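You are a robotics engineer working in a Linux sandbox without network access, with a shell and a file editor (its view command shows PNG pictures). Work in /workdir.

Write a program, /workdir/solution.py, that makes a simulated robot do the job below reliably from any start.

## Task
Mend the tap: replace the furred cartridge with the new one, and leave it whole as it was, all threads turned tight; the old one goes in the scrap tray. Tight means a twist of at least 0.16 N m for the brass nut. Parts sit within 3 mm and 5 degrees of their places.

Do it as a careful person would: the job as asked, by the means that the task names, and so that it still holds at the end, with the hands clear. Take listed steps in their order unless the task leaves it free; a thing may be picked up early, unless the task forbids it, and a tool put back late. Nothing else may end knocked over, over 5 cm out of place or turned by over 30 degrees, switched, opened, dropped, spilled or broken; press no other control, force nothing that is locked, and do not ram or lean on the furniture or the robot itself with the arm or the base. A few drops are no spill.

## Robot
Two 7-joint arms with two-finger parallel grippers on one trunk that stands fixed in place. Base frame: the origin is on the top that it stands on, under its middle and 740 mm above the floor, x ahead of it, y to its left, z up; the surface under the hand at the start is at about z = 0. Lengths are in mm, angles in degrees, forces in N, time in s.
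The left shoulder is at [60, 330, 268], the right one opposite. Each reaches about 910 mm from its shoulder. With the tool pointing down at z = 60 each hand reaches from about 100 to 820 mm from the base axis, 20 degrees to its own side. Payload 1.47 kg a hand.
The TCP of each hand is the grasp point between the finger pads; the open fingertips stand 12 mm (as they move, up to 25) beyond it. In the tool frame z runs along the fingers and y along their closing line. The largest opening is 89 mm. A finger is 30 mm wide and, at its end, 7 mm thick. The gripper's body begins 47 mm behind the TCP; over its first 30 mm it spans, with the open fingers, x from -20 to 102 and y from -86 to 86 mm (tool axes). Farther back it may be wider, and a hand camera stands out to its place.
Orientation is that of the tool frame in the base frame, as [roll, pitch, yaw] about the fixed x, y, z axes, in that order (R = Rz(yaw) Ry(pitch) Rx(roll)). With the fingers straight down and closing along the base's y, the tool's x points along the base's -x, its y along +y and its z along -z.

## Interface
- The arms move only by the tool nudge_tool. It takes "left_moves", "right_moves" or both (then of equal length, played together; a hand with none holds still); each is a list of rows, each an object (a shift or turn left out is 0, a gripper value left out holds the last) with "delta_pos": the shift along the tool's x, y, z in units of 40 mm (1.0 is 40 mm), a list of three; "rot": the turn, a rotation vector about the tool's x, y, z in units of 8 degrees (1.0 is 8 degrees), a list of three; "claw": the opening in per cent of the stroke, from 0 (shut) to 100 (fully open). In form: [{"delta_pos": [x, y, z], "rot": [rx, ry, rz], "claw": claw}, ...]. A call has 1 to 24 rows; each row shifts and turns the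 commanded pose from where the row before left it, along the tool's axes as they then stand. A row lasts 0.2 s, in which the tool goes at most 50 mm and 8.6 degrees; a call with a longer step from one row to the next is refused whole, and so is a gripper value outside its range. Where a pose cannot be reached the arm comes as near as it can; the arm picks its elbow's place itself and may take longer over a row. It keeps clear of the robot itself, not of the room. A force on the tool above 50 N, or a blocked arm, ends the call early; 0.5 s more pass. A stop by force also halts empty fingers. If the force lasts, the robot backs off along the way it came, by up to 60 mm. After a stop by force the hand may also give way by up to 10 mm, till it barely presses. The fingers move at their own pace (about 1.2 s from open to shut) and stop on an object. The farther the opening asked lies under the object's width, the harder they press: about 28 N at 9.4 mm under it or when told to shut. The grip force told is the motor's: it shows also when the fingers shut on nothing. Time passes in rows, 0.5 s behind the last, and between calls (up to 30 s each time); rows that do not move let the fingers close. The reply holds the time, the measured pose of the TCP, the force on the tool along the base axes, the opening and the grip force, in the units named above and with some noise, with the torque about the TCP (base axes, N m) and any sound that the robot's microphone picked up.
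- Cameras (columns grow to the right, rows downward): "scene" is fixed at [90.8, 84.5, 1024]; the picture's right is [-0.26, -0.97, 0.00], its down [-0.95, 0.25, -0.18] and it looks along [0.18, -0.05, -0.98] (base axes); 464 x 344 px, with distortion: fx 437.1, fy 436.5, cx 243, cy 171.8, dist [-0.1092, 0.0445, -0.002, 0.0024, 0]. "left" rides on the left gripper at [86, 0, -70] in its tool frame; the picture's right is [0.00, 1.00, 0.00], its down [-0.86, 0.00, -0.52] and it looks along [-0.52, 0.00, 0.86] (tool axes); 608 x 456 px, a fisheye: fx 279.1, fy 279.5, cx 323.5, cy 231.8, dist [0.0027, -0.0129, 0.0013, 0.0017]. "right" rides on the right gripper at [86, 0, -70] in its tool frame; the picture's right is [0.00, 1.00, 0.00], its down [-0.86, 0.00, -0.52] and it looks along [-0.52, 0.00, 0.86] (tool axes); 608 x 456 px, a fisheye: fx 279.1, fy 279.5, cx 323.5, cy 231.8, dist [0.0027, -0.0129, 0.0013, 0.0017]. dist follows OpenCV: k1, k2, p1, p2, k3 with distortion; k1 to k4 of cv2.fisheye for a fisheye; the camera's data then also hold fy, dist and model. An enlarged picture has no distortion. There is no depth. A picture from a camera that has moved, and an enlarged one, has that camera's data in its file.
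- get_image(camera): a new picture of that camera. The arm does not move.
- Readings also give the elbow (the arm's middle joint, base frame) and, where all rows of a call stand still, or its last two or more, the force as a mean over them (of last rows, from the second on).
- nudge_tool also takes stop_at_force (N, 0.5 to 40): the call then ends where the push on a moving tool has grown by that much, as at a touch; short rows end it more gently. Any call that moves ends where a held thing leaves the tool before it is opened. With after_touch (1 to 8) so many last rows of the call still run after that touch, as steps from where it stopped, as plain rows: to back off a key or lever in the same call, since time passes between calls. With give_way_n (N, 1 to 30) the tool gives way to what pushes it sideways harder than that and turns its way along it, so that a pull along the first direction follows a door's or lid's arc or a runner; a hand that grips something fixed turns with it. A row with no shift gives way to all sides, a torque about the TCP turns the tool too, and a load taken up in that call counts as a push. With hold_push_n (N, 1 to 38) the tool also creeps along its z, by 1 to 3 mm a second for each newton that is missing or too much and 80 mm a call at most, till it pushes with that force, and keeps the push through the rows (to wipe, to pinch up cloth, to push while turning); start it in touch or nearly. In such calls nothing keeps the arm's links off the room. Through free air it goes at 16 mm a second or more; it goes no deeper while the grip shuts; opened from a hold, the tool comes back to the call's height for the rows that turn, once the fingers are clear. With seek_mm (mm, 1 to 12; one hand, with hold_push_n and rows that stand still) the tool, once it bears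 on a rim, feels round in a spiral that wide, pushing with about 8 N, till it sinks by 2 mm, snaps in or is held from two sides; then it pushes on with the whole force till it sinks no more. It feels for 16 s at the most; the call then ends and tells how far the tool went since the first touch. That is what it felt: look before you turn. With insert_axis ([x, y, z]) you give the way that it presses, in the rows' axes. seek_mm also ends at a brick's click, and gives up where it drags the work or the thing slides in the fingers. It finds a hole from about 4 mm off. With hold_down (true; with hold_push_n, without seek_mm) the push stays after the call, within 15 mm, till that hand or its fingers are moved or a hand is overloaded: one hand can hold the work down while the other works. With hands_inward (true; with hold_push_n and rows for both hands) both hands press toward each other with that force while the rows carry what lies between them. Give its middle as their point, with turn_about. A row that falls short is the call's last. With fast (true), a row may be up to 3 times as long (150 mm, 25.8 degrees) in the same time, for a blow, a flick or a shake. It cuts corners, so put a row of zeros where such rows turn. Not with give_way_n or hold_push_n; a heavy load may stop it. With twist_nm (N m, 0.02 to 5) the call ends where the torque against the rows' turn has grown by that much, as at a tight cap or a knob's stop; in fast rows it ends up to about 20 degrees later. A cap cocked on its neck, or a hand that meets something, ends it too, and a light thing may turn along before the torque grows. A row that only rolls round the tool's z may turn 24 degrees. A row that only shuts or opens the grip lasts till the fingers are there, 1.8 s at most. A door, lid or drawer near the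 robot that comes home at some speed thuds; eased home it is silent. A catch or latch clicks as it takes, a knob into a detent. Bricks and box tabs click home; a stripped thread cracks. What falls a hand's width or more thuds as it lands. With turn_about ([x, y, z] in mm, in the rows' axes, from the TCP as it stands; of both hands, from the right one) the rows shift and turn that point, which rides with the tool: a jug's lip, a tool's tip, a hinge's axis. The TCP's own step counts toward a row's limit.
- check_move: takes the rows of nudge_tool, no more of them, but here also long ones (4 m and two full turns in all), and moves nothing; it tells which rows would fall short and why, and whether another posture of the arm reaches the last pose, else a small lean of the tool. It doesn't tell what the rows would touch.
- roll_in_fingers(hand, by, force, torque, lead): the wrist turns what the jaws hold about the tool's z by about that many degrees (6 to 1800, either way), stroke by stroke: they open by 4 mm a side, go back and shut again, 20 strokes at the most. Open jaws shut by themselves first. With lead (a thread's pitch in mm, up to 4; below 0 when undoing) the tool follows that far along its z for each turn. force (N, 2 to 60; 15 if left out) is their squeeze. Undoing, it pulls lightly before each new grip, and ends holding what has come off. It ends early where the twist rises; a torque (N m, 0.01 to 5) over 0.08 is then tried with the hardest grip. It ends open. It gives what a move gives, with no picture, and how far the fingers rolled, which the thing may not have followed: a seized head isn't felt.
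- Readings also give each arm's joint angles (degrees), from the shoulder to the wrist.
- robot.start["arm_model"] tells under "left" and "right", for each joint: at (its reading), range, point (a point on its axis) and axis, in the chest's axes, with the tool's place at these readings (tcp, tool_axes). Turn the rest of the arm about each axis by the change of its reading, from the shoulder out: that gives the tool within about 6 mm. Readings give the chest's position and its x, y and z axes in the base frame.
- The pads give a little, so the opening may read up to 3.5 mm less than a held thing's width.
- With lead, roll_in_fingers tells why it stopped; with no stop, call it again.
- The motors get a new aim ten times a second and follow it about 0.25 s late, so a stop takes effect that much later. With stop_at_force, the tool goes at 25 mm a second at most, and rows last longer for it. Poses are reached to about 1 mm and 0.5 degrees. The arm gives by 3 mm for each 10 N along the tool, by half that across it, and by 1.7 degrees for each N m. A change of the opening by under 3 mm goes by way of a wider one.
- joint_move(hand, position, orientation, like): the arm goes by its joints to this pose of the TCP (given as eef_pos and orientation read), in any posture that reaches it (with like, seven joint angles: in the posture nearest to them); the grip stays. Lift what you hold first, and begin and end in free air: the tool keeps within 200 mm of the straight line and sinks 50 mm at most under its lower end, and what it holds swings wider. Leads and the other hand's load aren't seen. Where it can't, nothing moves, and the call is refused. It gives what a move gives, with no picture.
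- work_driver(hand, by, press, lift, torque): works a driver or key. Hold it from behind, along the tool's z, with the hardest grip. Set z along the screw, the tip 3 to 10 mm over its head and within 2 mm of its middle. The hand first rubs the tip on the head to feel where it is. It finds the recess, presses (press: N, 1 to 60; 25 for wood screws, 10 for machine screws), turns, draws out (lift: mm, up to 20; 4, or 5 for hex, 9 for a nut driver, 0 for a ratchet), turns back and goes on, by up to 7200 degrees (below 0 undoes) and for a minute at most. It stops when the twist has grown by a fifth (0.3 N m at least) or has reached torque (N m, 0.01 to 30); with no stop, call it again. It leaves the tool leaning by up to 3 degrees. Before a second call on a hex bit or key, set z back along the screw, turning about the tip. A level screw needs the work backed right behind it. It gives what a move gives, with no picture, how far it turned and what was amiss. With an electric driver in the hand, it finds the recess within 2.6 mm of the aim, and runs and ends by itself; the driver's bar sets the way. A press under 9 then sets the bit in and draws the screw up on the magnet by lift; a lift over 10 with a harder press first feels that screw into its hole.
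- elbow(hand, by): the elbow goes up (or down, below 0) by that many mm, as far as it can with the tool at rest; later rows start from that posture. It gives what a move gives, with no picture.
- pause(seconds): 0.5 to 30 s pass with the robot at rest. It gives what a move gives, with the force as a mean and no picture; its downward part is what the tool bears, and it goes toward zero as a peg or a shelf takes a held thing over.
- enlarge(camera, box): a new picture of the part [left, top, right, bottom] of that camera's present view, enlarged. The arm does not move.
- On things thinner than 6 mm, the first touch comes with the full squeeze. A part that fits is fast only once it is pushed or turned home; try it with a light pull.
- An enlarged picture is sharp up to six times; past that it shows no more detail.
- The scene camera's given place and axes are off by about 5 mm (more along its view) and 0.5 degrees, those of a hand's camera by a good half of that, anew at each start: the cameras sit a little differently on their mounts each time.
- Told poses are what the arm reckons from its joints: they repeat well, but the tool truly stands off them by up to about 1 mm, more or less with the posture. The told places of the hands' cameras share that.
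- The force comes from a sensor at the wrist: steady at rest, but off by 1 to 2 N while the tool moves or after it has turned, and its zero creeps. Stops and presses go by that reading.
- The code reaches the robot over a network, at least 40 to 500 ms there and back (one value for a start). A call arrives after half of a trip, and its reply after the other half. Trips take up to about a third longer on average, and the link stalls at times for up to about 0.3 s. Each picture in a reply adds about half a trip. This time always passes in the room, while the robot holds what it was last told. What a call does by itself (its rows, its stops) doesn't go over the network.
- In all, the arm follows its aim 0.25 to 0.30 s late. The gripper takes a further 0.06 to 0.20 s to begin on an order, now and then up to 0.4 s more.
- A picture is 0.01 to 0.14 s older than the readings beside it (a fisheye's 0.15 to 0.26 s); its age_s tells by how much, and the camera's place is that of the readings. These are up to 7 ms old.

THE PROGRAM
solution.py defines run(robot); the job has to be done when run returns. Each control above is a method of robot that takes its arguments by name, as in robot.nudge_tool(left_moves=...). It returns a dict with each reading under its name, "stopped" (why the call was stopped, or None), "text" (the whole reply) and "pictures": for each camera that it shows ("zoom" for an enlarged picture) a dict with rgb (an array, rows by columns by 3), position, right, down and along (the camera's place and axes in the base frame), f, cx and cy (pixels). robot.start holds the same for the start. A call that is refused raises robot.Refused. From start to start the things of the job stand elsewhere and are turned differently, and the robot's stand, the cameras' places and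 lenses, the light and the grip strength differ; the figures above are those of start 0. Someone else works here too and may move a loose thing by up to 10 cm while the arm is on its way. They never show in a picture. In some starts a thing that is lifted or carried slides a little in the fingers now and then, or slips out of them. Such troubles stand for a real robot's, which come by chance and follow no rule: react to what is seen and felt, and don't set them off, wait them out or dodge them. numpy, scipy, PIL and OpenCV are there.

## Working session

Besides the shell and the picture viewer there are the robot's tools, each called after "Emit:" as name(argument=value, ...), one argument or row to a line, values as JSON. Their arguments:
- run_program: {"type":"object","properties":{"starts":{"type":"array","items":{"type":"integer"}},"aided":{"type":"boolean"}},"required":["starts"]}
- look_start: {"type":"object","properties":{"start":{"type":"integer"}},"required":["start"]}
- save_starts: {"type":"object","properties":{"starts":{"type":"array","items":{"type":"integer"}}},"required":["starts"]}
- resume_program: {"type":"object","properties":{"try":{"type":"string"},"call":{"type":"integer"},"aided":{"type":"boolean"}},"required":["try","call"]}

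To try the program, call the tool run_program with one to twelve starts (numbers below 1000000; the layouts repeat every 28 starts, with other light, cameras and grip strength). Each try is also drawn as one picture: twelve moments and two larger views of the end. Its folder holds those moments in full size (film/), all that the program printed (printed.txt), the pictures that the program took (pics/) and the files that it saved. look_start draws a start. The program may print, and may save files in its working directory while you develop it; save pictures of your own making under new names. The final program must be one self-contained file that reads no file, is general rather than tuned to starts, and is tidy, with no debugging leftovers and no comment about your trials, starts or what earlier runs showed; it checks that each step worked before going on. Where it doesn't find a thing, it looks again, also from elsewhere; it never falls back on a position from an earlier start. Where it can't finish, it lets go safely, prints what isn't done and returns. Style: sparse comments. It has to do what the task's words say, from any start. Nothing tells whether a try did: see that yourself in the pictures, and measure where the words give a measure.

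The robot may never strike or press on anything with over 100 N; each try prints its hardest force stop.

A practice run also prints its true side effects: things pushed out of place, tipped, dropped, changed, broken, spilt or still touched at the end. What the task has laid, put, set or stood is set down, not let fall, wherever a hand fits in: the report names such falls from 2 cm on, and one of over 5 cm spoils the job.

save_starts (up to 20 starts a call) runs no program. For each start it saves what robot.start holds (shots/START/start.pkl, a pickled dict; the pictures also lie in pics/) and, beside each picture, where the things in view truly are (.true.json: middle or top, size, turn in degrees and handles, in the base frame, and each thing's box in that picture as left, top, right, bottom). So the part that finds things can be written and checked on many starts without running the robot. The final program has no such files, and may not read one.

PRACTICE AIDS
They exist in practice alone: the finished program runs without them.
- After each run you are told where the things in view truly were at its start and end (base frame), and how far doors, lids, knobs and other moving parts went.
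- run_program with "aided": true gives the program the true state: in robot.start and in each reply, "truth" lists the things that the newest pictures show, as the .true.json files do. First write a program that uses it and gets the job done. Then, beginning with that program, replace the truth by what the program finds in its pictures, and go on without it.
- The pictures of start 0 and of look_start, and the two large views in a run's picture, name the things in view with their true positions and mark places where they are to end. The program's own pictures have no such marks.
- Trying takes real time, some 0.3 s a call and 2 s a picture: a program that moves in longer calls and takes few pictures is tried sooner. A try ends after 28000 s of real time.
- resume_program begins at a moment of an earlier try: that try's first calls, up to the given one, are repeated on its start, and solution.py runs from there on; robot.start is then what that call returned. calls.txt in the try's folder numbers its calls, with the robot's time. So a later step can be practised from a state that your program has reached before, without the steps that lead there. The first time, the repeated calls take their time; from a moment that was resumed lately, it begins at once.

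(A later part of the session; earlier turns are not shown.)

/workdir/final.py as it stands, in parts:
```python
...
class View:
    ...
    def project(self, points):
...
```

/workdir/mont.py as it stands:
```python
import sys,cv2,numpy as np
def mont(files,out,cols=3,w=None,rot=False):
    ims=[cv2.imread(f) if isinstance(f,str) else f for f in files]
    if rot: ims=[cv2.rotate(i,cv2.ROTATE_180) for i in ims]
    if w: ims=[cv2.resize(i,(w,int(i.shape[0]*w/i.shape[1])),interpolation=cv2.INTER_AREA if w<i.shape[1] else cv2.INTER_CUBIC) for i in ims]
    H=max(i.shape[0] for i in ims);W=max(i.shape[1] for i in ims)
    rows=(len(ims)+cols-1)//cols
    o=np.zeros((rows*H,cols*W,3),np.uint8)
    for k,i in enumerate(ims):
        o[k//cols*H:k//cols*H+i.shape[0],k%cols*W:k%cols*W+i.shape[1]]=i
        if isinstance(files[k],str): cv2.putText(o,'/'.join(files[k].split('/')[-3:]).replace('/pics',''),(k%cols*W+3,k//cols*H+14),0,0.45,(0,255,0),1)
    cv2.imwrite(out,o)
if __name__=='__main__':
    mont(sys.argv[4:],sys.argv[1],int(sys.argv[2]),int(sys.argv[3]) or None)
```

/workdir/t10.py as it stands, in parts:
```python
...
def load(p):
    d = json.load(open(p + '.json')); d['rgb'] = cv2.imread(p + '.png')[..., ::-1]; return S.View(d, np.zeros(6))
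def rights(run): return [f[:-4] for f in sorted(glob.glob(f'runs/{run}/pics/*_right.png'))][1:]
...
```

Emit:
run_program(
  starts=[84,85,86,87,88,89,90,91,92,93,94,95],
  aided=true,
)

```text
start 84: the program ran to its end; ended at 590 s after 249 calls; force stops 0; side effects: none; picture: runs/028_start84/film.png
truly, at the start (base frame, mm): mixer tap middle [321.0, 179.0, 72.0], turned -96.0 degrees; new cartridge middle [377.0, -71.0, 50.0], turned 25.0 degrees; chrome shroud middle [316.0, 131.0, 146.0], turned -96.0 degrees; tap lever middle [320.0, 165.0, 181.0], turned -96.0 degrees; lever cap middle [316.0, 131.0, 198.0], turned -96.0 degrees; scrap tray top [267.0, -156.0, 12.0], turned 79.0 degrees; scrap tray middle [267.0, -156.0, 22.0], turned 79.0 degrees; blue work board middle [343.0, 94.0, 4.0], turned -89.0 degrees; mixer tap leaflet middle [612.0, 118.0, 133.0], turned -91.0 degrees
truly, at the end (base frame, mm): mixer tap middle [320.0, 179.0, 72.0], turned -96.0 degrees; new cartridge middle [315.0, 132.0, 159.0], turned 26.0 degrees; chrome shroud middle [315.0, 131.0, 146.0], turned -96.0 degrees; tap lever middle [318.0, 166.0, 181.0], turned -95.0 degrees; lever cap middle [316.0, 131.0, 198.0], turned -96.0 degrees; furred cartridge middle [266.0, -155.0, 54.0], turned -100.0 degrees; scrap tray top [266.0, -156.0, 12.0], turned 79.0 degrees; blue work board middle [343.0, 94.0, 4.0], turned -89.0 degrees; mixer tap leaflet middle [612.0, 118.0, 133.0], turned -91.0 degrees; scrap tray middle [266.0, -156.0, 22.0], turned 79.0 degrees

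END 249 590.0

start 85: the program ran to its end; ended at 740 s after 363 calls; force stops 0; side effects: none; picture: runs/028_start85/film.png
truly, at the start (base frame, mm): mixer tap middle [276.0, 178.0, 72.0], turned -104.0 degrees; new cartridge middle [95.0, -58.0, 17.0], turned -88.0 degrees; chrome shroud middle [264.0, 132.0, 146.0], turned -104.0 degrees; tap lever middle [273.0, 165.0, 181.0], turned -104.0 degrees; lever cap middle [264.0, 132.0, 198.0], turned -104.0 degrees; scrap tray top [330.0, -94.0, 12.0], turned -87.0 degrees; scrap tray middle [330.0, -94.0, 22.0], turned -87.0 degrees; mixer tap leaflet middle [564.0, 156.0, 133.0], turned -91.0 degrees; blue work board middle [285.0, 124.0, 4.0], turned -87.0 degrees
truly, at the end (base frame, mm): mixer tap middle [276.0, 179.0, 72.0], turned -104.0 degrees; new cartridge middle [264.0, 133.0, 159.0], turned -140.0 degrees; chrome shroud middle [263.0, 133.0, 146.0], turned -134.0 degrees; tap lever middle [272.0, 165.0, 180.0], turned -105.0 degrees; lever cap middle [263.0, 133.0, 198.0], turned 62.0 degrees; furred cartridge middle [330.0, -92.0, 54.0], turned -90.0 degrees; scrap tray top [330.0, -93.0, 12.0], turned -87.0 degrees; blue work board middle [284.0, 125.0, 4.0], turned -87.0 degrees; mixer tap leaflet middle [564.0, 156.0, 133.0], turned -91.0 degrees; scrap tray middle [330.0, -93.0, 22.0], turned -87.0 degrees
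72 !! drop park cap [266.1  -0.4 248.5]
74 take off the cap: it slipped out of the fingers; trying again
247 !! moved brass nut [468.0, -323.0, 17.0] [511.0, -244.0, 17.0] 0
248 fit the nut: the fingers did not close on it; trying again
END 363 739.5

start 86: the program ran to its end; ended at 734 s after 328 calls; force stops 0; side effects: none; picture: runs/028_start86/film.png
truly, at the start (base frame, mm): mixer tap middle [318.0, 83.0, 72.0], turned -62.0 degrees; new cartridge middle [261.0, -197.0, 50.0], turned 48.0 degrees; chrome shroud middle [341.0, 41.0, 146.0], turned -62.0 degrees; tap lever middle [325.0, 71.0, 181.0], turned -62.0 degrees; lever cap middle [341.0, 41.0, 198.0], turned -62.0 degrees; scrap tray top [388.0, -137.0, 12.0], turned 74.0 degrees; scrap tray middle [388.0, -137.0, 22.0], turned 74.0 degrees; mixer tap leaflet middle [615.0, 30.0, 133.0], turned -90.0 degrees; blue work board middle [325.0, 30.0, 4.0], turned -82.0 degrees
truly, at the end (base frame, mm): mixer tap middle [319.0, 84.0, 72.0], turned -62.0 degrees; new cartridge middle [341.0, 42.0, 159.0], turned 43.0 degrees; chrome shroud middle [341.0, 42.0, 146.0], turned -61.0 degrees; tap lever middle [326.0, 72.0, 181.0], turned -63.0 degrees; lever cap middle [341.0, 42.0, 198.0], turned 14.0 degrees; furred cartridge middle [388.0, -135.0, 54.0], turned -105.0 degrees; scrap tray top [388.0, -137.0, 12.0], turned 74.0 degrees; blue work board middle [325.0, 30.0, 4.0], turned -82.0 degrees; mixer tap leaflet middle [615.0, 30.0, 133.0], turned -90.0 degrees; scrap tray middle [388.0, -137.0, 22.0], turned 74.0 degrees
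150 fit the nut: it slipped out of the fingers; trying again
227 !! moved tap lever [323.0, -324.0, 10.0] [382.0, -387.0, 8.0] 9
227 fit the lever: the fingers met something; trying again
262 !! drop mount cap [ 395.7 -209.7  165.4]
264 fit the cap: it slipped out of the fingers; trying again
END 328 734.1

start 87: the program ran to its end; ended at 532 s after 299 calls; force stops 0; side effects: none; picture: runs/028_start87/film.png
truly, at the start (base frame, mm): mixer tap middle [294.0, 254.0, 72.0], turned -71.0 degrees; new cartridge middle [197.0, -41.0, 50.0], turned 105.0 degrees; chrome shroud middle [309.0, 209.0, 146.0], turned -71.0 degrees; tap lever middle [298.0, 241.0, 181.0], turned -71.0 degrees; lever cap middle [309.0, 209.0, 198.0], turned -71.0 degrees; scrap tray top [329.0, 30.0, 12.0], turned -86.0 degrees; mixer tap leaflet middle [563.0, 272.0, 133.0], turned -90.0 degrees; blue work board middle [312.0, 194.0, 4.0], turned -92.0 degrees
truly, at the end (base frame, mm): 
33 !! drop park cap [ 394.4 -159.4  146.6]
35 take off the cap: it slipped out of the fingers; trying again
124 !! drop park nut [342.5  63.6 236.4]
126 take off the nut: it slipped out of the fingers; trying again
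155 !! drop park nut [ 497.1 -295.3  144.2]
157 take off the nut: it slipped out of the fingers; trying again
180 take off the nut: it has not stayed as it was put; trying again
296 Stopped: the nut was not found. Not done: take off the nut, put the furred cartridge in the tray, fit the new cartridge, fit the n
END 299 531.8

start 88: the program ran to its end; ended at 220 s after 128 calls; force stops 0; side effects: none; picture: runs/028_start88/film.png
truly, at the start (base frame, mm): mixer tap middle [337.0, 124.0, 72.0], turned -71.0 degrees; new cartridge middle [150.0, -64.0, 17.0], turned 93.0 degrees; chrome shroud middle [353.0, 79.0, 146.0], turned -71.0 degrees; tap lever middle [342.0, 111.0, 181.0], turned -71.0 degrees; lever cap middle [353.0, 79.0, 198.0], turned -71.0 degrees; scrap tray top [385.0, -133.0, 12.0], turned -86.0 degrees; scrap tray middle [385.0, -133.0, 22.0], turned -86.0 degrees; blue work board middle [334.0, 84.0, 4.0], turned -86.0 degrees; mixer tap leaflet middle [615.0, 80.0, 133.0], turned -90.0 degrees
truly, at the end (base frame, mm): mixer tap middle [337.0, 124.0, 72.0], turned -71.0 degrees; new cartridge middle [299.0, -262.0, 42.0], turned -4.0 degrees; chrome shroud middle [353.0, 79.0, 146.0], turned -71.0 degrees; tap lever middle [457.0, -159.0, 35.0], turned 156.0 degrees; lever cap middle [251.0, -181.0, 15.0], turned -71.0 degrees; furred cartridge middle [353.0, 79.0, 159.0], turned -70.0 degrees; scrap tray top [392.0, -142.0, 12.0], turned -86.0 degrees
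79 !! moved scrap tray [385.0, -133.0, 22.0] [392.0, -142.0, 22.0] 0
79 !! drop park lever [ 332.  -141.8  189.6]
81 take off the lever: it slipped out of the fingers; trying again
125 Stopped: the lever was not found. Not done: take off the lever, take off the shroud, take off the nut, put the furred cartridge in
END 128 220.1

start 89: the program ran to its end; ended at 160 s after 96 calls; force stops 0; side effects: none; picture: runs/028_start89/film.png
truly, at the start (base frame, mm): mixer tap middle [379.0, 247.0, 72.0], turned -85.0 degrees; new cartridge middle [230.0, 8.0, 50.0], turned -106.0 degrees; chrome shroud middle [384.0, 199.0, 146.0], turned -85.0 degrees; tap lever middle [381.0, 233.0, 181.0], turned -85.0 degrees; lever cap middle [384.0, 199.0, 198.0], turned -85.0 degrees; scrap tray top [411.0, 30.0, 12.0], turned -92.0 degrees; mixer tap leaflet middle [609.0, 110.0, 133.0], turned -88.0 degrees; scrap tray middle [411.0, 30.0, 22.0], turned -92.0 degrees; blue work board middle [346.0, 151.0, 4.0], turned -87.0 degrees
truly, at the end (base frame, mm): mixer tap middle [379.0, 247.0, 72.0], turned -85.0 degrees; new cartridge middle [230.0, 8.0, 50.0], turned -106.0 degrees; chrome shroud middle [384.0, 199.0, 146.0], turned -85.0 degrees; tap lever middle [436.0, -18.0, 35.0], turned 48.0 degrees; lever cap middle [337.0, -203.0, 7.0], turned -85.0 degrees; furred cartridge middle [383.0, 200.0, 159.0], turned -85.0 degrees; scrap tray top [422.0, 24.0, 12.0], turned -95.0 degrees
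47 !! moved scrap tray [411.0, 30.0, 22.0] [422.0, 24.0, 22.0] 0
47 !! drop park lever [353.5 -24.1 194. ]
49 take off the lever: it slipped out of the fingers; trying again
93 Stopped: the lever was not found. Not done: take off the lever, take off the shroud, take off the nut, put the furred cartridge in
END 96 160.3

start 90: the program ran to its end; ended at 598 s after 257 calls; force stops 0; side effects: none; picture: runs/028_start90/film.png
truly, at the start (base frame, mm): mixer tap middle [345.0, 151.0, 72.0], turned -88.0 degrees; new cartridge middle [394.0, -85.0, 50.0], turned 176.0 degrees; chrome shroud middle [347.0, 103.0, 146.0], turned -88.0 degrees; tap lever middle [345.0, 137.0, 181.0], turned -88.0 degrees; lever cap middle [347.0, 103.0, 198.0], turned -88.0 degrees; scrap tray top [297.0, -164.0, 12.0], turned 1.0 degrees; scrap tray middle [297.0, -164.0, 22.0], turned 1.0 degrees; blue work board middle [346.0, 50.0, 4.0], turned -91.0 degrees; mixer tap leaflet middle [613.0, 54.0, 133.0], turned -90.0 degrees
truly, at the end (base frame, mm): mixer tap middle [345.0, 151.0, 72.0], turned -88.0 degrees; new cartridge middle [348.0, 103.0, 159.0], turned -151.0 degrees; chrome shroud middle [347.0, 103.0, 146.0], turned -83.0 degrees; tap lever middle [346.0, 137.0, 181.0], turned -87.0 degrees; lever cap middle [347.0, 103.0, 198.0], turned 56.0 degrees; furred cartridge middle [299.0, -164.0, 54.0], turned 8.0 degrees; scrap tray top [297.0, -164.0, 12.0], turned 1.0 degrees; blue work board middle [347.0, 50.0, 4.0], turned -91.0 degrees; mixer tap leaflet middle [613.0, 54.0, 133.0], turned -90.0 degrees; scrap tray middle [297.0, -164.0, 22.0], turned 1.0 degrees

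END 257 598.1

start 91: the program ran to its end; ended at 163 s after 93 calls; force stops 0; side effects: none; picture: runs/028_start91/film.png
truly, at the start (base frame, mm): mixer tap middle [279.0, 140.0, 72.0], turned -62.0 degrees; new cartridge middle [182.0, -37.0, 50.0], turned -179.0 degrees; chrome shroud middle [301.0, 98.0, 146.0], turned -62.0 degrees; tap lever middle [286.0, 129.0, 181.0], turned -62.0 degrees; lever cap middle [301.0, 98.0, 198.0], turned -62.0 degrees; scrap tray top [337.0, -123.0, 12.0], turned -87.0 degrees; scrap tray middle [337.0, -123.0, 22.0], turned -87.0 degrees; mixer tap leaflet middle [565.0, 80.0, 133.0], turned -90.0 degrees; blue work board middle [292.0, 95.0, 4.0], turned -87.0 degrees
truly, at the end (base frame, mm): mixer tap middle [279.0, 140.0, 72.0], turned -62.0 degrees; new cartridge middle [182.0, -37.0, 50.0], turned -179.0 degrees; chrome shroud middle [301.0, 99.0, 146.0], turned -62.0 degrees; tap lever middle [325.0, 11.0, 51.0], turned -76.0 degrees; lever cap middle [371.0, -241.0, 7.0], turned -62.0 degrees; furred cartridge middle [301.0, 98.0, 159.0], turned -62.0 degrees; scrap tray top [337.0, -123.0, 12.0], turned -87.0 degrees
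46 take off the lever: it slipped out of the fingers; trying again
90 Stopped: the lever was not found. Not done: take off the lever, take off the shroud, take off the nut, put the furred cartridge in
END 93 163.1

start 92: the program ran to its end; ended at 320 s after 174 calls; force stops 0; side effects: none; picture: runs/028_start92/film.png
truly, at the start (base frame, mm): mixer tap middle [335.0, 243.0, 72.0], turned -88.0 degrees; new cartridge middle [327.0, 45.0, 50.0], turned -17.0 degrees; chrome shroud middle [337.0, 196.0, 146.0], turned -88.0 degrees; tap lever middle [336.0, 230.0, 181.0], turned -88.0 degrees; lever cap middle [337.0, 196.0, 198.0], turned -88.0 degrees; scrap tray top [215.0, -11.0, 12.0], turned 74.0 degrees; mixer tap leaflet middle [615.0, 130.0, 133.0], turned -90.0 degrees; blue work board middle [336.0, 144.0, 4.0], turned -89.0 degrees; scrap tray middle [215.0, -11.0, 22.0], turned 74.0 degrees
truly, at the end (base frame, mm): mixer tap middle [335.0, 243.0, 72.0], turned -88.0 degrees; new cartridge middle [321.0, 38.0, 50.0], turned -7.0 degrees; chrome shroud middle [337.0, 196.0, 146.0], turned -88.0 degrees; tap lever middle [223.0, 74.0, 36.0], turned 32.0 degrees; lever cap middle [336.0, -204.0, 7.0], turned -165.0 degrees; furred cartridge middle [337.0, 196.0, 159.0], turned -88.0 degrees; scrap tray top [214.0, -12.0, 12.0], turned 74.0 degrees
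36 !! drop park cap [ 335.5 -203.2   95.1]
38 take off the cap: it slipped out of the fingers; trying again
54 !! drop park cap [ 328.6 -204.2  139.2]
56 take off the cap: it slipped out of the fingers; trying again
125 !! moved new cartridge [327.0, 45.0, 50.0] [321.0, 38.0, 50.0] 0
125 !! drop park lever [332.3  26.6 248.5]
127 take off the lever: it slipped out of the fingers; trying again
171 Stopped: the lever was not found. Not done: take off the lever, take off the shroud, take off the nut, put the furred cartridge in
END 174 320.2

start 93: the program ran to its end; ended at 970 s after 408 calls; force stops 0; side effects: none; picture: runs/028_start93/film.png
truly, at the start (base frame, mm): mixer tap middle [314.0, 140.0, 72.0], turned -94.0 degrees; new cartridge middle [126.0, -88.0, 42.0], turned 49.0 degrees; chrome shroud middle [310.0, 93.0, 146.0], turned -94.0 degrees; tap lever middle [313.0, 127.0, 181.0], turned -94.0 degrees; lever cap middle [310.0, 93.0, 198.0], turned -94.0 degrees; scrap tray top [348.0, -113.0, 12.0], turned -88.0 degrees; scrap tray middle [348.0, -113.0, 22.0], turned -88.0 degrees; mixer tap leaflet middle [565.0, 80.0, 133.0], turned -90.0 degrees; blue work board middle [304.0, 105.0, 4.0], turned -88.0 degrees
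truly, at the end (base frame, mm): mixer tap middle [313.0, 140.0, 72.0], turned -94.0 degrees; new cartridge middle [310.0, 93.0, 159.0], turned 133.0 degrees; chrome shroud middle [310.0, 93.0, 146.0], turned 97.0 degrees; tap lever middle [313.0, 127.0, 181.0], turned -95.0 degrees; lever cap middle [310.0, 93.0, 198.0], turned -84.0 degrees; furred cartridge middle [348.0, -111.0, 54.0], turned -87.0 degrees; scrap tray top [348.0, -113.0, 12.0], turned -88.0 degrees; blue work board middle [304.0, 105.0, 4.0], turned -88.0 degrees; mixer tap leaflet middle [565.0, 80.0, 133.0], turned -90.0 degrees; scrap tray middle [348.0, -113.0, 22.0], turned -88.0 degrees
215 !! drop mount shroud [309.  -61.5 262.6]
217 fit the shroud: it slipped out of the fingers; trying again
283 !! drop mount shroud [310.5  92.3 206.8]
285 fit the shroud: it slipped out of the fingers; trying again
329 !! drop mount cap [308.1  59.8 248. ]
331 fit the cap: it slipped out of the fingers; trying again
345 fit the cap: the fingers met something; trying again
END 408 970.2

start 94: the program ran to its end; ended at 640 s after 378 calls; force stops 0; side effects: mixer nut is still touched; picture: runs/028_start94/film.png
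truly, at the start (base frame, mm): mixer tap middle [383.0, 189.0, 72.0], turned -94.0 degrees; new cartridge middle [276.0, -41.0, 50.0], turned 30.0 degrees; chrome shroud middle [380.0, 142.0, 146.0], turned -94.0 degrees; tap lever middle [382.0, 176.0, 181.0], turned -94.0 degrees; lever cap middle [380.0, 142.0, 198.0], turned -94.0 degrees; scrap tray top [380.0, -40.0, 12.0], turned -90.0 degrees; scrap tray middle [380.0, -40.0, 22.0], turned -90.0 degrees; mixer tap leaflet middle [615.0, 180.0, 133.0], turned -90.0 degrees; blue work board middle [345.0, 180.0, 4.0], turned -90.0 degrees
truly, at the end (base frame, mm): mixer tap middle [383.0, 189.0, 72.0], turned -94.0 degrees; new cartridge middle [380.0, 141.0, 159.0], turned 116.0 degrees; chrome shroud middle [313.0, -276.0, 23.0], turned 49.0 degrees; tap lever middle [434.0, -203.0, 10.0], turned -95.0 degrees; brass nut middle [372.0, -167.0, 335.0], turned -180.0 degrees; lever cap middle [366.0, -219.0, 7.0], turned -97.0 degrees; furred cartridge middle [381.0, -40.0, 54.0], turned -90.0 degrees; scrap tray top [380.0, -40.0, 12.0], turned -90.0 degrees; scrap tray middle [380.0, -40.0, 22.0], turned -90.0 degrees
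62 !! moved lever cap [336.0, -203.0, 7.0] [366.0, -219.0, 7.0] 0
62 !! drop park shroud [ 269.  -142.8  187.9]
64 take off the shroud: it slipped out of the fingers; trying again
104 !! drop park shroud [ 250.3 -194.5  125.2]
106 take off the shroud: it slipped out of the fingers; trying again
284 !! drop mount nut [327.3  -8.3 255.6]
286 fit the nut: it slipped out of the fingers; trying again
319 fit the nut: something lies under it; trying again
324 BARE False (array([144., -72.,   0.]), 34.91906810393447)
330 BARE False (array([168., 132.,   0.]), 34.91906810393447)
342 BARE False (array([ 564., -204.,    0.]), 34.91906810393447)
351 BARE False (array([ 288., -168.,    0.]), 34.91906810393447)
364 Stopped: there is no room for the nut. Not done: fit the nut, fit the shroud, fit the lever, fit the cap, point the lever along th
END 378 640.3

start 95: the program ran to its end; ended at 776 s after 366 calls; force stops 0; side effects: none; picture: runs/028_start95/film.png
truly, at the start (base frame, mm): mixer tap middle [258.0, 91.0, 72.0], turned -76.0 degrees; new cartridge middle [205.0, -220.0, 50.0], turned -48.0 degrees; chrome shroud middle [269.0, 45.0, 146.0], turned -76.0 degrees; tap lever middle [261.0, 78.0, 181.0], turned -76.0 degrees; lever cap middle [269.0, 45.0, 198.0], turned -76.0 degrees; scrap tray top [351.0, -188.0, 12.0], turned -84.0 degrees; scrap tray middle [351.0, -188.0, 22.0], turned -84.0 degrees; mixer tap leaflet middle [565.0, 30.0, 133.0], turned -90.0 degrees; blue work board middle [295.0, 28.0, 4.0], turned -84.0 degrees
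truly, at the end (base frame, mm): mixer tap middle [256.0, 91.0, 72.0], turned -76.0 degrees; new cartridge middle [268.0, 45.0, 159.0], turned -55.0 degrees; chrome shroud middle [267.0, 45.0, 146.0], turned 70.0 degrees; tap lever middle [259.0, 78.0, 181.0], turned -75.0 degrees; lever cap middle [268.0, 45.0, 198.0], turned 89.0 degrees; furred cartridge middle [357.0, -228.0, 54.0], turned -69.0 degrees; scrap tray top [358.0, -228.0, 12.0], turned -68.0 degrees; blue work board middle [294.0, 28.0, 4.0], turned -84.0 degrees; mixer tap leaflet middle [565.0, 30.0, 133.0], turned -90.0 degrees; scrap tray middle [358.0, -228.0, 22.0], turned -68.0 degrees
62 !! moved scrap tray [351.0, -188.0, 22.0] [359.0, -228.0, 22.0] 0
62 !! drop park shroud [288.5 -48.5 262.1]
64 take off the shroud: it slipped out of the fingers; trying again
218 !! drop mount nut [267.6  44.1 256.4]
220 fit the nut: it slipped out of the fingers; trying again
308 !! drop mount shroud [267.   45.4 209.9]
310 fit the shroud: it slipped out of the fingers; trying again
END 366 776.3
```

```bash
cd /workdir; for s in 88 89 91 92; do ls runs/028_start$s/pics/*_right.png | tail -7 | tr '\n' ' '; echo; done; python3 - <<'EOF'
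from t10 import *
P = {88: (457, -159, 35), 89: (436, -18, 35), 91: (325, 11, 51), 92: (223, 74, 36)}
ims = []
for s, p in P.items():
    for f in rights(f'028_start{s}')[-7:][:4]:
        v = load(f); u = v.project(np.array(p, float)).astype(int); im = np.pad(v.rgb[..., ::-1], ((80, 80), (80, 80), (0, 0)))
        ims.append(cv2.resize(im[u[1] + 20:u[1] + 140, u[0] + 20:u[0] + 140], (320, 320), interpolation=cv2.INTER_CUBIC))
mont(ims, 'v/a.png', 4)
EOF
```

```text
runs/028_start88/pics/107_right.png runs/028_start88/pics/114_right.png runs/028_start88/pics/121_right.png runs/028_start88/pics/128_right.png runs/028_start88/pics/134_right.png runs/028_start88/pics/141_right.png runs/028_start88/pics/148_right.png 
runs/028_start89/pics/068_right.png runs/028_start89/pics/075_right.png runs/028_start89/pics/082_right.png runs/028_start89/pics/089_right.png runs/028_start89/pics/096_right.png runs/028_start89/pics/103_right.png runs/028_start89/pics/110_right.png 
runs/028_start91/pics/065_right.png runs/028_start91/pics/073_right.png runs/028_start91/pics/080_right.png runs/028_start91/pics/087_right.png runs/028_start91/pics/094_right.png runs/028_start91/pics/101_right.png runs/028_start91/pics/108_right.png 
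runs/028_start92/pics/162_right.png runs/028_start92/pics/168_right.png runs/028_start92/pics/175_right.png runs/028_start92/pics/181_right.png runs/028_start92/pics/188_right.png runs/028_start92/pics/194_right.png runs/028_start92/pics/201_right.png 
```

View /workdir/v/a.png

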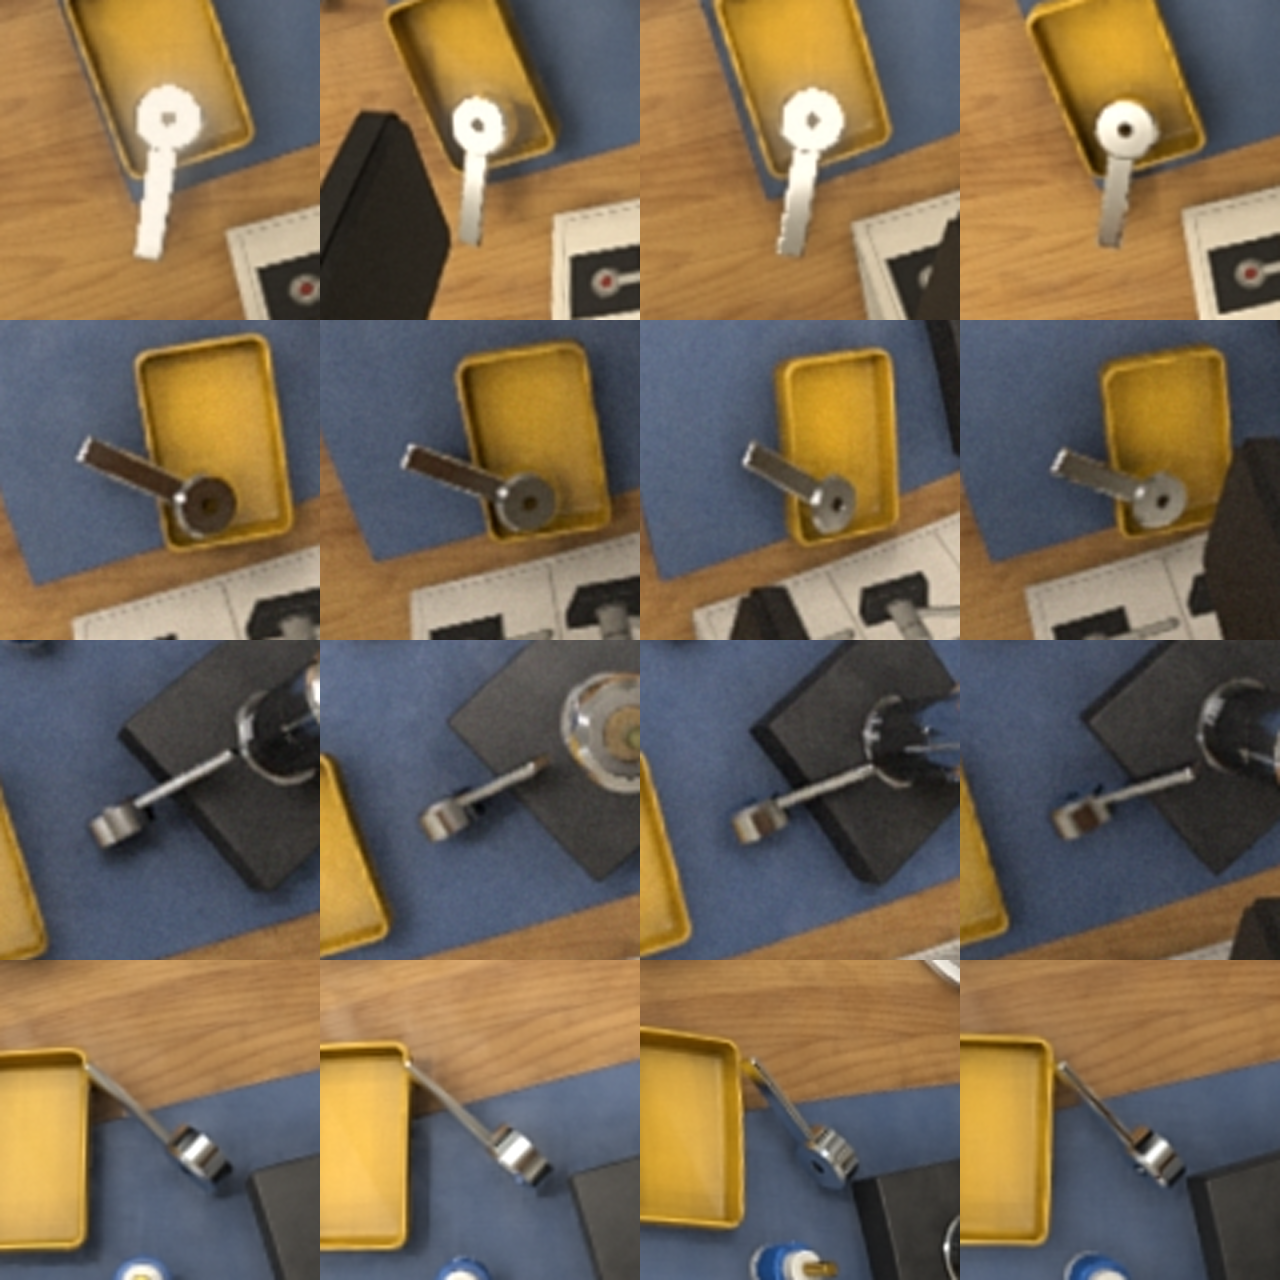

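```bash
cd /workdir && wc -l src/*.py && cat build.sh && cat src/a_geom.py
```

```text
   90 src/a_geom.py
  208 src/aided.py
  330 src/b_vision.py
  121 src/c_hand.py
  114 src/d_bench.py
  639 src/e_job.py
   24 src/x_probe.py
   18 src/x_reach.py
   19 src/x_survey.py
   77 src/z_dev.py
   20 src/z_drop.py
   30 src/z_flip.py
 1690 total
cd /workdir; cat src/a_geom.py src/b_vision.py src/c_hand.py src/d_bench.py src/e_job.py > final.py
cp final.py solution.py
for f in "$@"; do cat src/$f >> solution.py; done
python3 -m pyflakes solution.py 2>/dev/null | head; python3 -c "import solution" && wc -l solution.py
"""Replace the cartridge of a mixer tap, with the right hand and its camera."""
from contextlib import suppress
from dataclasses import dataclass, replace
from functools import cached_property, partial

import cv2
import numpy as np
from scipy import ndimage
from scipy.optimize import least_squares
from scipy.spatial.transform import Rotation

X, Y, UP = np.eye(3)
FLAT = X + Y


def turn(vector):
    return Rotation.from_rotvec(np.array(vector, float), degrees=True).as_matrix()


def turn_of(rot):
    return Rotation.from_matrix(rot).as_rotvec(degrees=True)


def unit(v):
    return v / (np.linalg.norm(v, axis=-1, keepdims=True) + 1e-12)


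def wrap(angle):
    return (angle + 180) % 360 - 180


def heading(v):
    return float(np.degrees(np.arctan2(v[1], v[0])))


def toward(yaw):
    return np.array([np.cos(np.radians(yaw)), np.sin(np.radians(yaw)), 0])


def down(yaw):
    """Fingers straight down, with the hand camera on the side that yaw names."""
    return turn(UP * yaw) @ np.diag([1., -1, -1])


@dataclass(frozen=True, eq=False)
class Pose:
    pos: np.ndarray
    rot: np.ndarray

    def __call__(self, points):
        return np.asarray(points, float) @ self.rot.T + self.pos

    def __matmul__(self, other):
        return Pose(self(other.pos), self.rot @ other.rot)

    def inverse(self):
        return Pose(-self.pos @ self.rot, self.rot.T)

    def shifted(self, by):
        return Pose(self.pos + by, self.rot)

    def at(self, height):
        return Pose(self.pos * FLAT + UP * height, self.rot)

    def near(self, other, mm, degrees):
        return np.linalg.norm(self.pos - other.pos) < mm and np.linalg.norm(turn_of(self.rot.T @ other.rot)) < degrees

    @property
    def yaw(self):
        return heading(self.rot[:, 0])

    @property
    def lean(self):
        return float(np.degrees(np.arccos(np.clip(self.rot[2, 2], -1, 1))))

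    @property
    def quarters(self):
        """0 when upright, 1 on its side, 2 upside down."""
        return round(self.lean / 90)


def upright(pos, yaw=0.):
    return Pose(np.array(pos, float), turn(UP * yaw))


def pitched(angle):
    """A turn of the tool about the closing line of its pads."""
    return Pose(12 * UP, turn(angle * Y)) @ upright(-12 * UP)
```

```bash
cd /workdir && cat src/b_vision.py
```

```text
@dataclass(frozen=True, eq=False)
class Shape:
    """A turned body: its outer profile, sharp rims and bore as (radius, height), in mm."""
    profile: tuple
    rims: tuple
    bore: tuple = ((-1, 0),)
    lines: tuple = ()
    bar: tuple = ((0, 0, 0), (0, 0, 0))

    @property
    def radius(self):
        return max(r for r, _ in self.profile)

    @property
    def height(self):
        return self.profile[-1][1]

    def hides(self, points):
        r, z = np.hypot(points[..., 0], points[..., 1]), points[..., 2]
        inner, outer = (np.interp(z, *np.array(wall).T[::-1]) for wall in (self.bore, self.profile))
        solid = (r > inner + .15) & (r < outer - .15) & (z > .1) & (z < self.height - .1)
        return solid | ((points > self.bar[0]) & (points < self.bar[1])).all(-1)

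    def edges(self, eye):
        points, tangents = [], []
        for r, z in self.rims:
            a = np.linspace(0, 2 * np.pi, int(24 + 1.5 * r), endpoint=False)
            points.append(np.c_[r * np.cos(a), r * np.sin(a), np.full_like(a, z)])
            tangents.append(np.c_[-np.sin(a), np.cos(a), 0 * a])
        lines = list(self.lines)
        for (r, z0), (r1, z1) in zip(self.profile, self.profile[1:]):
            if r == r1 and z1 - z0 > 6 and np.hypot(*eye[:2]) > 1.2 * r:
                for sign in (-1, 1):
                    side = r * toward(heading(eye) + sign * np.degrees(np.arccos(r / np.hypot(*eye[:2]))))
                    lines.append((side + UP * (z0 + 1), side + UP * (z1 - 1)))
        for a, b in np.array(lines, float).reshape(-1, 2, 3):
            n = int(np.linalg.norm(b - a) / 3.5) + 2
            points.append(np.linspace(a, b, n))
            tangents.append(np.tile(unit(b - a), (n, 1)))
        return np.vstack(points), np.vstack(tangents)


def visible_edges(stack, eye):
    """Edge points and tangents of (shape, height) pairs on one axis, seen from eye."""
    found = [(shape.edges(eye - UP * z), z) for shape, z in stack]
    points = np.vstack([p + UP * z for (p, _), z in found])
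    tangents = np.vstack([t for (_, t), _ in found])
    rays = points[:, None] + unit(eye - points)[:, None] * np.geomspace(.6, 110, 28)[:, None]
    hidden = np.any([shape.hides(rays - UP * z).any(1) for shape, z in stack], 0)
    return points[~hidden], tangents[~hidden]


@dataclass(frozen=True, eq=False)
class Fit:
    pose: Pose
    match: float


def best(fits):
    return max(fits, key=lambda fit: fit.match)


class View:
    """One picture, its camera, and the fitting of shapes to its edges."""
    BINS = 12

    def __init__(self, picture, mount_error):
        self.data, self.rgb = picture, np.asarray(picture['rgb'])
        self.told = Pose(np.array(picture['position'], float),
                         np.array([picture['right'], picture['down'], picture['along']], float).T)
        self.remount(mount_error)
        self.focal = np.array([picture['f'], picture.get('fy') or picture['f']])
        self.centre = np.array([picture['cx'], picture['cy']])
        self.fisheye = picture.get('model') == 'fisheye'
        self.spread_maps = {}

    def remount(self, error):
        self.camera = self.told @ Pose(np.array(error[:3]), turn(error[3:]))

    def lens_angle(self, t):
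        k = self.data['dist']
        return t * (1 + t ** 2 * (k[0] + t ** 2 * (k[1] + t ** 2 * (k[2] + t ** 2 * k[3]))))

    def project(self, points):
        p = (points - self.camera.pos) @ self.camera.rot
        if self.fisheye:
            r = np.hypot(p[..., 0], p[..., 1]) + 1e-9
            scale = self.lens_angle(np.arctan2(r, p[..., 2])) / r
        else:
            scale = 1 / np.maximum(p[..., 2], 1)
        return p[..., :2] * scale[..., None] * self.focal + self.centre

    @staticmethod
    def sample(image, pixels):
        return ndimage.map_coordinates(image, [pixels[..., 1], pixels[..., 0]], order=1)

    def inside(self, pixels, margin=3):
        return ((pixels > margin) & (pixels < np.array(self.rgb.shape[1::-1]) - margin - 1)).all(-1)

    def colours(self, points):
        """Log red/green, log blue/green, log green and log red at points; NaN outside the picture."""
        logs = np.log(cv2.GaussianBlur(self.rgb.astype(np.float32), (0, 0), .8) + 8)
        pixels = self.project(points)
        red, green, blue = (self.sample(logs[..., k], pixels) for k in range(3))
        return np.where(self.inside(pixels)[..., None], np.stack([red - green, blue - green, green, red], -1), np.nan)

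    @cached_property
    def tensor(self):
        image = np.sqrt(self.rgb.astype(np.float32) / 255)
        grey = image.mean(2, keepdims=True)
        image = cv2.GaussianBlur(grey + 1.7 * (image - grey), (0, 0), .7 if self.fisheye else 1.2)
        gx, gy = (cv2.Sobel(image, cv2.CV_32F, dx, 1 - dx, scale=1 / 8) for dx in (1, 0))
        return [(a * b).mean(2) for a, b in ((gx, gx), (gx, gy), (gy, gy))]

    @staticmethod
    def strength(xx, xy, yy, nx, ny):
        across = xx * nx * nx + 2 * xy * nx * ny + yy * ny * ny
        return np.sqrt(np.maximum(across - 5 * (xx + yy - across), 0))

    @cached_property
    def direction_maps(self):
        maps = []
        for a in np.arange(self.BINS) * np.pi / self.BINS:
            s = self.strength(*self.tensor, float(np.cos(a)), float(np.sin(a)))
            maps.append(s * s / (s * s + .012 ** 2))
        return maps

    def spread(self, reach):
        if reach not in self.spread_maps:
            kernel = cv2.getStructuringElement(cv2.MORPH_ELLIPSE, (2 * reach + 1,) * 2)
            self.spread_maps[reach] = np.pad([cv2.dilate(m, kernel) for m in self.direction_maps], ((0, 0), (1, 1), (1, 1)))
        return self.spread_maps[reach]

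    def outline(self, stack, pose):
        points, tangents = visible_edges(stack, pose.inverse()(self.camera.pos))
        pixels = self.project(pose(points))
        along = unit(self.project(pose(points + .1 * tangents)) - pixels)
        return points, pixels, np.c_[-along[:, 1], along[:, 0]]

    def pixels_per_mm(self, point):
        return np.linalg.norm(self.project(point + self.camera.rot[:, 0]) - self.project(point))

    def scan(self, stack, pose, reach, step):
        """Best of the shifts on a grid; reach gives three half-widths as vectors."""
        steps = [np.linspace(-1, 1, 2 * int(np.ceil(np.linalg.norm(r) / step)) + 1) for r in reach]
        shifts = np.stack(np.meshgrid(*steps), -1).reshape(-1, 3) @ np.array(reach)
        points, _, normals = self.outline(stack, pose)
        keep = slice(None, None, len(points) // 130 + 1)
        bins = np.rint(np.arctan2(normals[keep, 1], normals[keep, 0]) * self.BINS / np.pi).astype(int) % self.BINS
        points = pose(points[keep])
        maps = self.spread(int(np.clip(round(.45 * step * self.pixels_per_mm(points.mean(0))), 0, 10)))
        scores = []
        for chunk in np.array_split(shifts, len(shifts) // 4000 + 1):
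            pixels = np.rint(self.project(points + chunk[:, None])).astype(int) + 1
            u, v = np.clip(pixels[..., 0], 0, maps.shape[2] - 1), np.clip(pixels[..., 1], 0, maps.shape[1] - 1)
            scores.append(maps[bins, v, u].mean(1))
        scores = np.concatenate(scores)
        return Fit(pose.shifted(shifts[scores.argmax()]), float(scores.max()))

    def nearest_edges(self, pixels, normals, reach):
        offsets = np.arange(-reach - 1, reach + 1.1, .5)
        probes = pixels[:, None] + normals[:, None] * offsets[:, None]
        s = self.strength(*(self.sample(t, probes) for t in self.tensor), normals[:, :1], normals[:, 1:])
        a, b, c = s[:, :-2], s[:, 1:-1], s[:, 2:]
        worth = (b >= a) * (b > c) * b * b / (b * b + .008 ** 2) * self.inside(pixels)[:, None]
        rows, best = np.arange(len(s)), (worth * np.exp(-(offsets[1:-1] / reach) ** 2)).argmax(1)
        a, b, c = a[rows, best], b[rows, best], c[rows, best]
        return offsets[best + 1] + .25 * (a - c) / np.minimum(a - 2 * b + c, -1e-9), worth[rows, best]

    def refine(self, stack, pose, play, frame=np.eye(3), reach=1.5):
        """Least-squares fit; play gives the likely shifts (mm) and turns (degrees) in frame."""
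        play, total = np.array(play, float), np.zeros(6)
        pivot = UP * (stack[-1][1] + stack[-1][0].height / 2)
        scale = self.pixels_per_mm(pose(pivot))

        def moved(pose, by):
            rot = turn(frame @ by[3:]) @ pose.rot
            return Pose(pose(pivot) + frame @ by[:3] - rot @ pivot, rot)

        for window in np.geomspace(max(reach * scale, 2.5), 2, 6):
            points, pixels, normals = self.outline(stack, pose)
            gaps, worth = self.nearest_edges(pixels, normals, window)
            slopes = np.array([((self.project(moved(pose, .01 * e)(points)) - pixels) * normals).sum(1) * 100
                               for e in np.eye(6)]).T * play
            step = np.zeros(6)
            for _ in range(5):
                weights = worth / (1 + ((gaps - slopes @ step) / (.3 * window)) ** 2) ** 2 / (.5 * window) ** 2
                step = np.linalg.solve(slopes.T @ (slopes * weights[:, None]) + np.eye(6), slopes.T @ (gaps * weights) - total)
            total += step
            pose = moved(pose, step * play)
        return self.score(stack, pose)

    def score(self, stack, pose):
        points, pixels, normals = self.outline(stack, pose)
        gaps, worth = self.nearest_edges(pixels, normals, 2)
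        sharpness = max(1., .2 * self.pixels_per_mm(pose(points.mean(0))))
        return Fit(pose, float(np.mean(worth * np.exp(-(gaps / sharpness) ** 2))))

    def best_fit(self, stack, guesses, play):
        """Scan round every guess, and fit from the three most promising."""
        reach = np.diag([2 * play[0], 2 * play[1], 0.])
        scans = sorted((self.scan(stack, pose, reach, max(play[0] / 4, 1.5)) for pose in guesses), key=lambda f: -f.match)
        close = np.minimum(play, [3, 3, 4, 5, 5, 5])
        return best(self.fit(stack, scan.pose, close) for scan in scans[:3])

    def fit(self, stack, pose, play, frame=np.eye(3)):
        """Scan twice the play round pose, then refine."""
        reach = 2 * np.array(play[:3], float)
        step = max(reach.max() / 10, .7)
        while True:
            pose = self.scan(stack, pose, (frame * reach).T, step).pose
            if step < 1:
                return self.refine(stack, pose, play, frame)
            reach, step = np.minimum(reach, 2.5 * step), max(step / 2, .7)

    def measure(self, part, pose, play, frame=np.eye(3)):
        """Fit a part; one with a handle is also swung about its axis."""
        fit = self.fit(part.stack, pose, play, frame)
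        if part.shape.lines:
            yaws = np.r_[-12:12:.5, 12:348:3] if fit.match < .45 else np.r_[-6:6:.4]
            fit = best(self.score(part.stack, fit.pose @ upright(0 * X, yaw)) for yaw in yaws)
            fit = self.refine(part.stack, fit.pose, np.minimum(play, 2), frame, reach=1)
        return fit


def overhang(opening):
    """How far the fingertips stand beyond the TCP."""
    return float(np.interp(opening, [0, 10, 24, 35, 44, 54, 70, 89], [24.6, 25.3, 25.3, 24.9, 23.8, 22.4, 18.8, 12.2]))


@dataclass(frozen=True, eq=False)
class Part:
    name: str
    shape: Shape
    seat: float  # height of its foot on the tap
    entry: float  # height of its foot where the fit becomes close
    hold: float  # fingertips above its foot
    tint: str

    @property
    def stack(self):
        return [(self.shape, 0)]

    @property
    def width(self):
        return 2 * self.shape.radius

    @property
    def opening(self):
        return self.width + 16

    @property
    def middle(self):
        return np.array([max(self.shape.bar[1][0] - self.shape.radius, 0), 0, self.shape.height]) / 2

    @property
    def core(self):
        """The middle of its thick body."""
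        return UP * min(self.middle[2], 22)

    @property
    def extent(self):
        return float(np.hypot(self.shape.radius + self.middle[0], self.middle[2]))

    @property
    def corners(self):
        ring = [self.shape.radius * toward(a) for a in range(0, 360, 45)] + [self.shape.bar[1][0] * X]
        return np.array([point + UP * z for point in ring for z in (0, self.shape.height)])

    @property
    def grip(self):
        """The tool's pose in the part's frame, when it is held from above."""
        return Pose(UP * (self.hold + overhang(self.width)), down(0))

    def span(self, pose, tool):
        """Its width along the closing line of the fingers."""
        return self.shape.height if abs(tool.rot[:, 1] @ pose.rot[:, 2]) > .7 else self.width

    def half_height(self, quarters):
        return self.shape.radius if quarters == 1 else self.middle[2]

    def top(self, pose):
        return pose(self.middle)[2] + self.half_height(pose.quarters)

    def rest(self, quarters):
        """Its pose on a level surface, tipped toward x, with its middle over the origin."""
        rot = turn(90 * quarters * Y)
        return Pose(UP * self.half_height(quarters) - rot @ self.middle, rot)

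    def levelled(self, pose, yaw):
        """The resting pose nearest to pose; yaw serves where the part shows no direction."""
        if pose.quarters == 1:
            yaw = heading(pose.rot[:, 2])
        elif self.shape.lines:
            yaw = pose.yaw + 90 * pose.quarters
        return upright(pose(self.middle) - UP * self.half_height(pose.quarters), yaw) @ self.rest(pose.quarters)

    def flipped(self, pose):
        return pose @ Pose(UP * self.shape.height, turn(180 * X))


CARTRIDGE = Shape(((16.3, 0), (17.5, 1.2), (17.5, 38.7), (16.4, 40), (12, 40.01), (12, 52.4), (10.5, 54), (5, 54.01),
                   (5, 82.8), (3.8, 84)),
                  ((17.5, 1.2), (17.5, 9.8), (17.5, 38.7), (12, 40), (12, 52.4), (5, 54), (5, 82.8), (3.8, 84)))
HANDLE = tuple(((24, side * y, z), (86, side * y, z)) for y, z in ((7.3, 15), (8, 15), (9, 14), (8, 1.9)) for side in (-1, 1))
OLD = Part('furred cartridge', CARTRIDGE, 117, 135, 23, 'brown')
NEW = replace(OLD, name='new cartridge', tint='blue')
NUT = Part('nut', Shape(((23.75, 0), (23.75, 32), (22.75, 33)),
                        ((22, 0), (23.75, 0), (23.75, 32), (22.75, 33), (12.6, 33)),
                        ((22, 0), (20.6, 2), (20.6, 29.5), (12.6, 29.6))), 127.4, 141, 13, 'yellow')
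SHROUD = Part('shroud', Shape(((27, 0), (27, 39), (25, 43), (20, 46)),
                              ((25.5, 0), (27, 0), (27, 39), (25, 43), (20, 46), (12.8, 46)),
                              ((25.5, 0), (24.3, 2), (24.3, 40), (12.8, 43))), 123, 160, 20, 'chrome')
LEVER = Part('lever', Shape(((22, 0), (22, 17), (19, 20)), ((7, 0), (22, 0), (22, 17), (19, 20), (5.4, 20)),
                            ((7, 0), (5.4, 2)), HANDLE, ((22, -8.8, 2.1), (88, 8.8, 14.8))), 170.8, 201, 2, 'chrome')
CAP = Part('cap', Shape(((12, 0), (12, 12), (10, 14)), ((5.2, 1.4), (6.6, 0), (12, 0), (12, 12), (10, 14)),
                        ((6.6, 0), (5.2, 1.4), (5.2, 11), (-1, 11.1))), 191, 201, 2.5, 'red')
NECK = (Shape(((27, 0), (27, 63), (20.2, 63.01), (20.2, 75)), ((27, 63), (17.9, 73.8), (19.1, 75), (20.2, 75)),
              ((17.9, 0),)), 60)
STEM = (Shape(((5, 0), (5, 8.8), (3.8, 10)), ((5, 8.8), (3.8, 10))), 191)
HEAD = [(replace(part.shape, lines=()), part.seat) for part in (SHROUD, LEVER, CAP)]
PLATE_TOP, BOARD_TOP, TRAY_FLOOR = 45.5, 8., 4.
PLATE = (Shape(((27, 0), (27.1, 120)), (), lines=tuple(
    line for s in (-1, 1) for line in (((-67, 70 * s, 0), (67, 70 * s, 0)), ((75 * s, -62, 0), (75 * s, 62, 0))))), PLATE_TOP)


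def stack_of(parts):
    return [(part.shape, part.seat) for part in parts]
```

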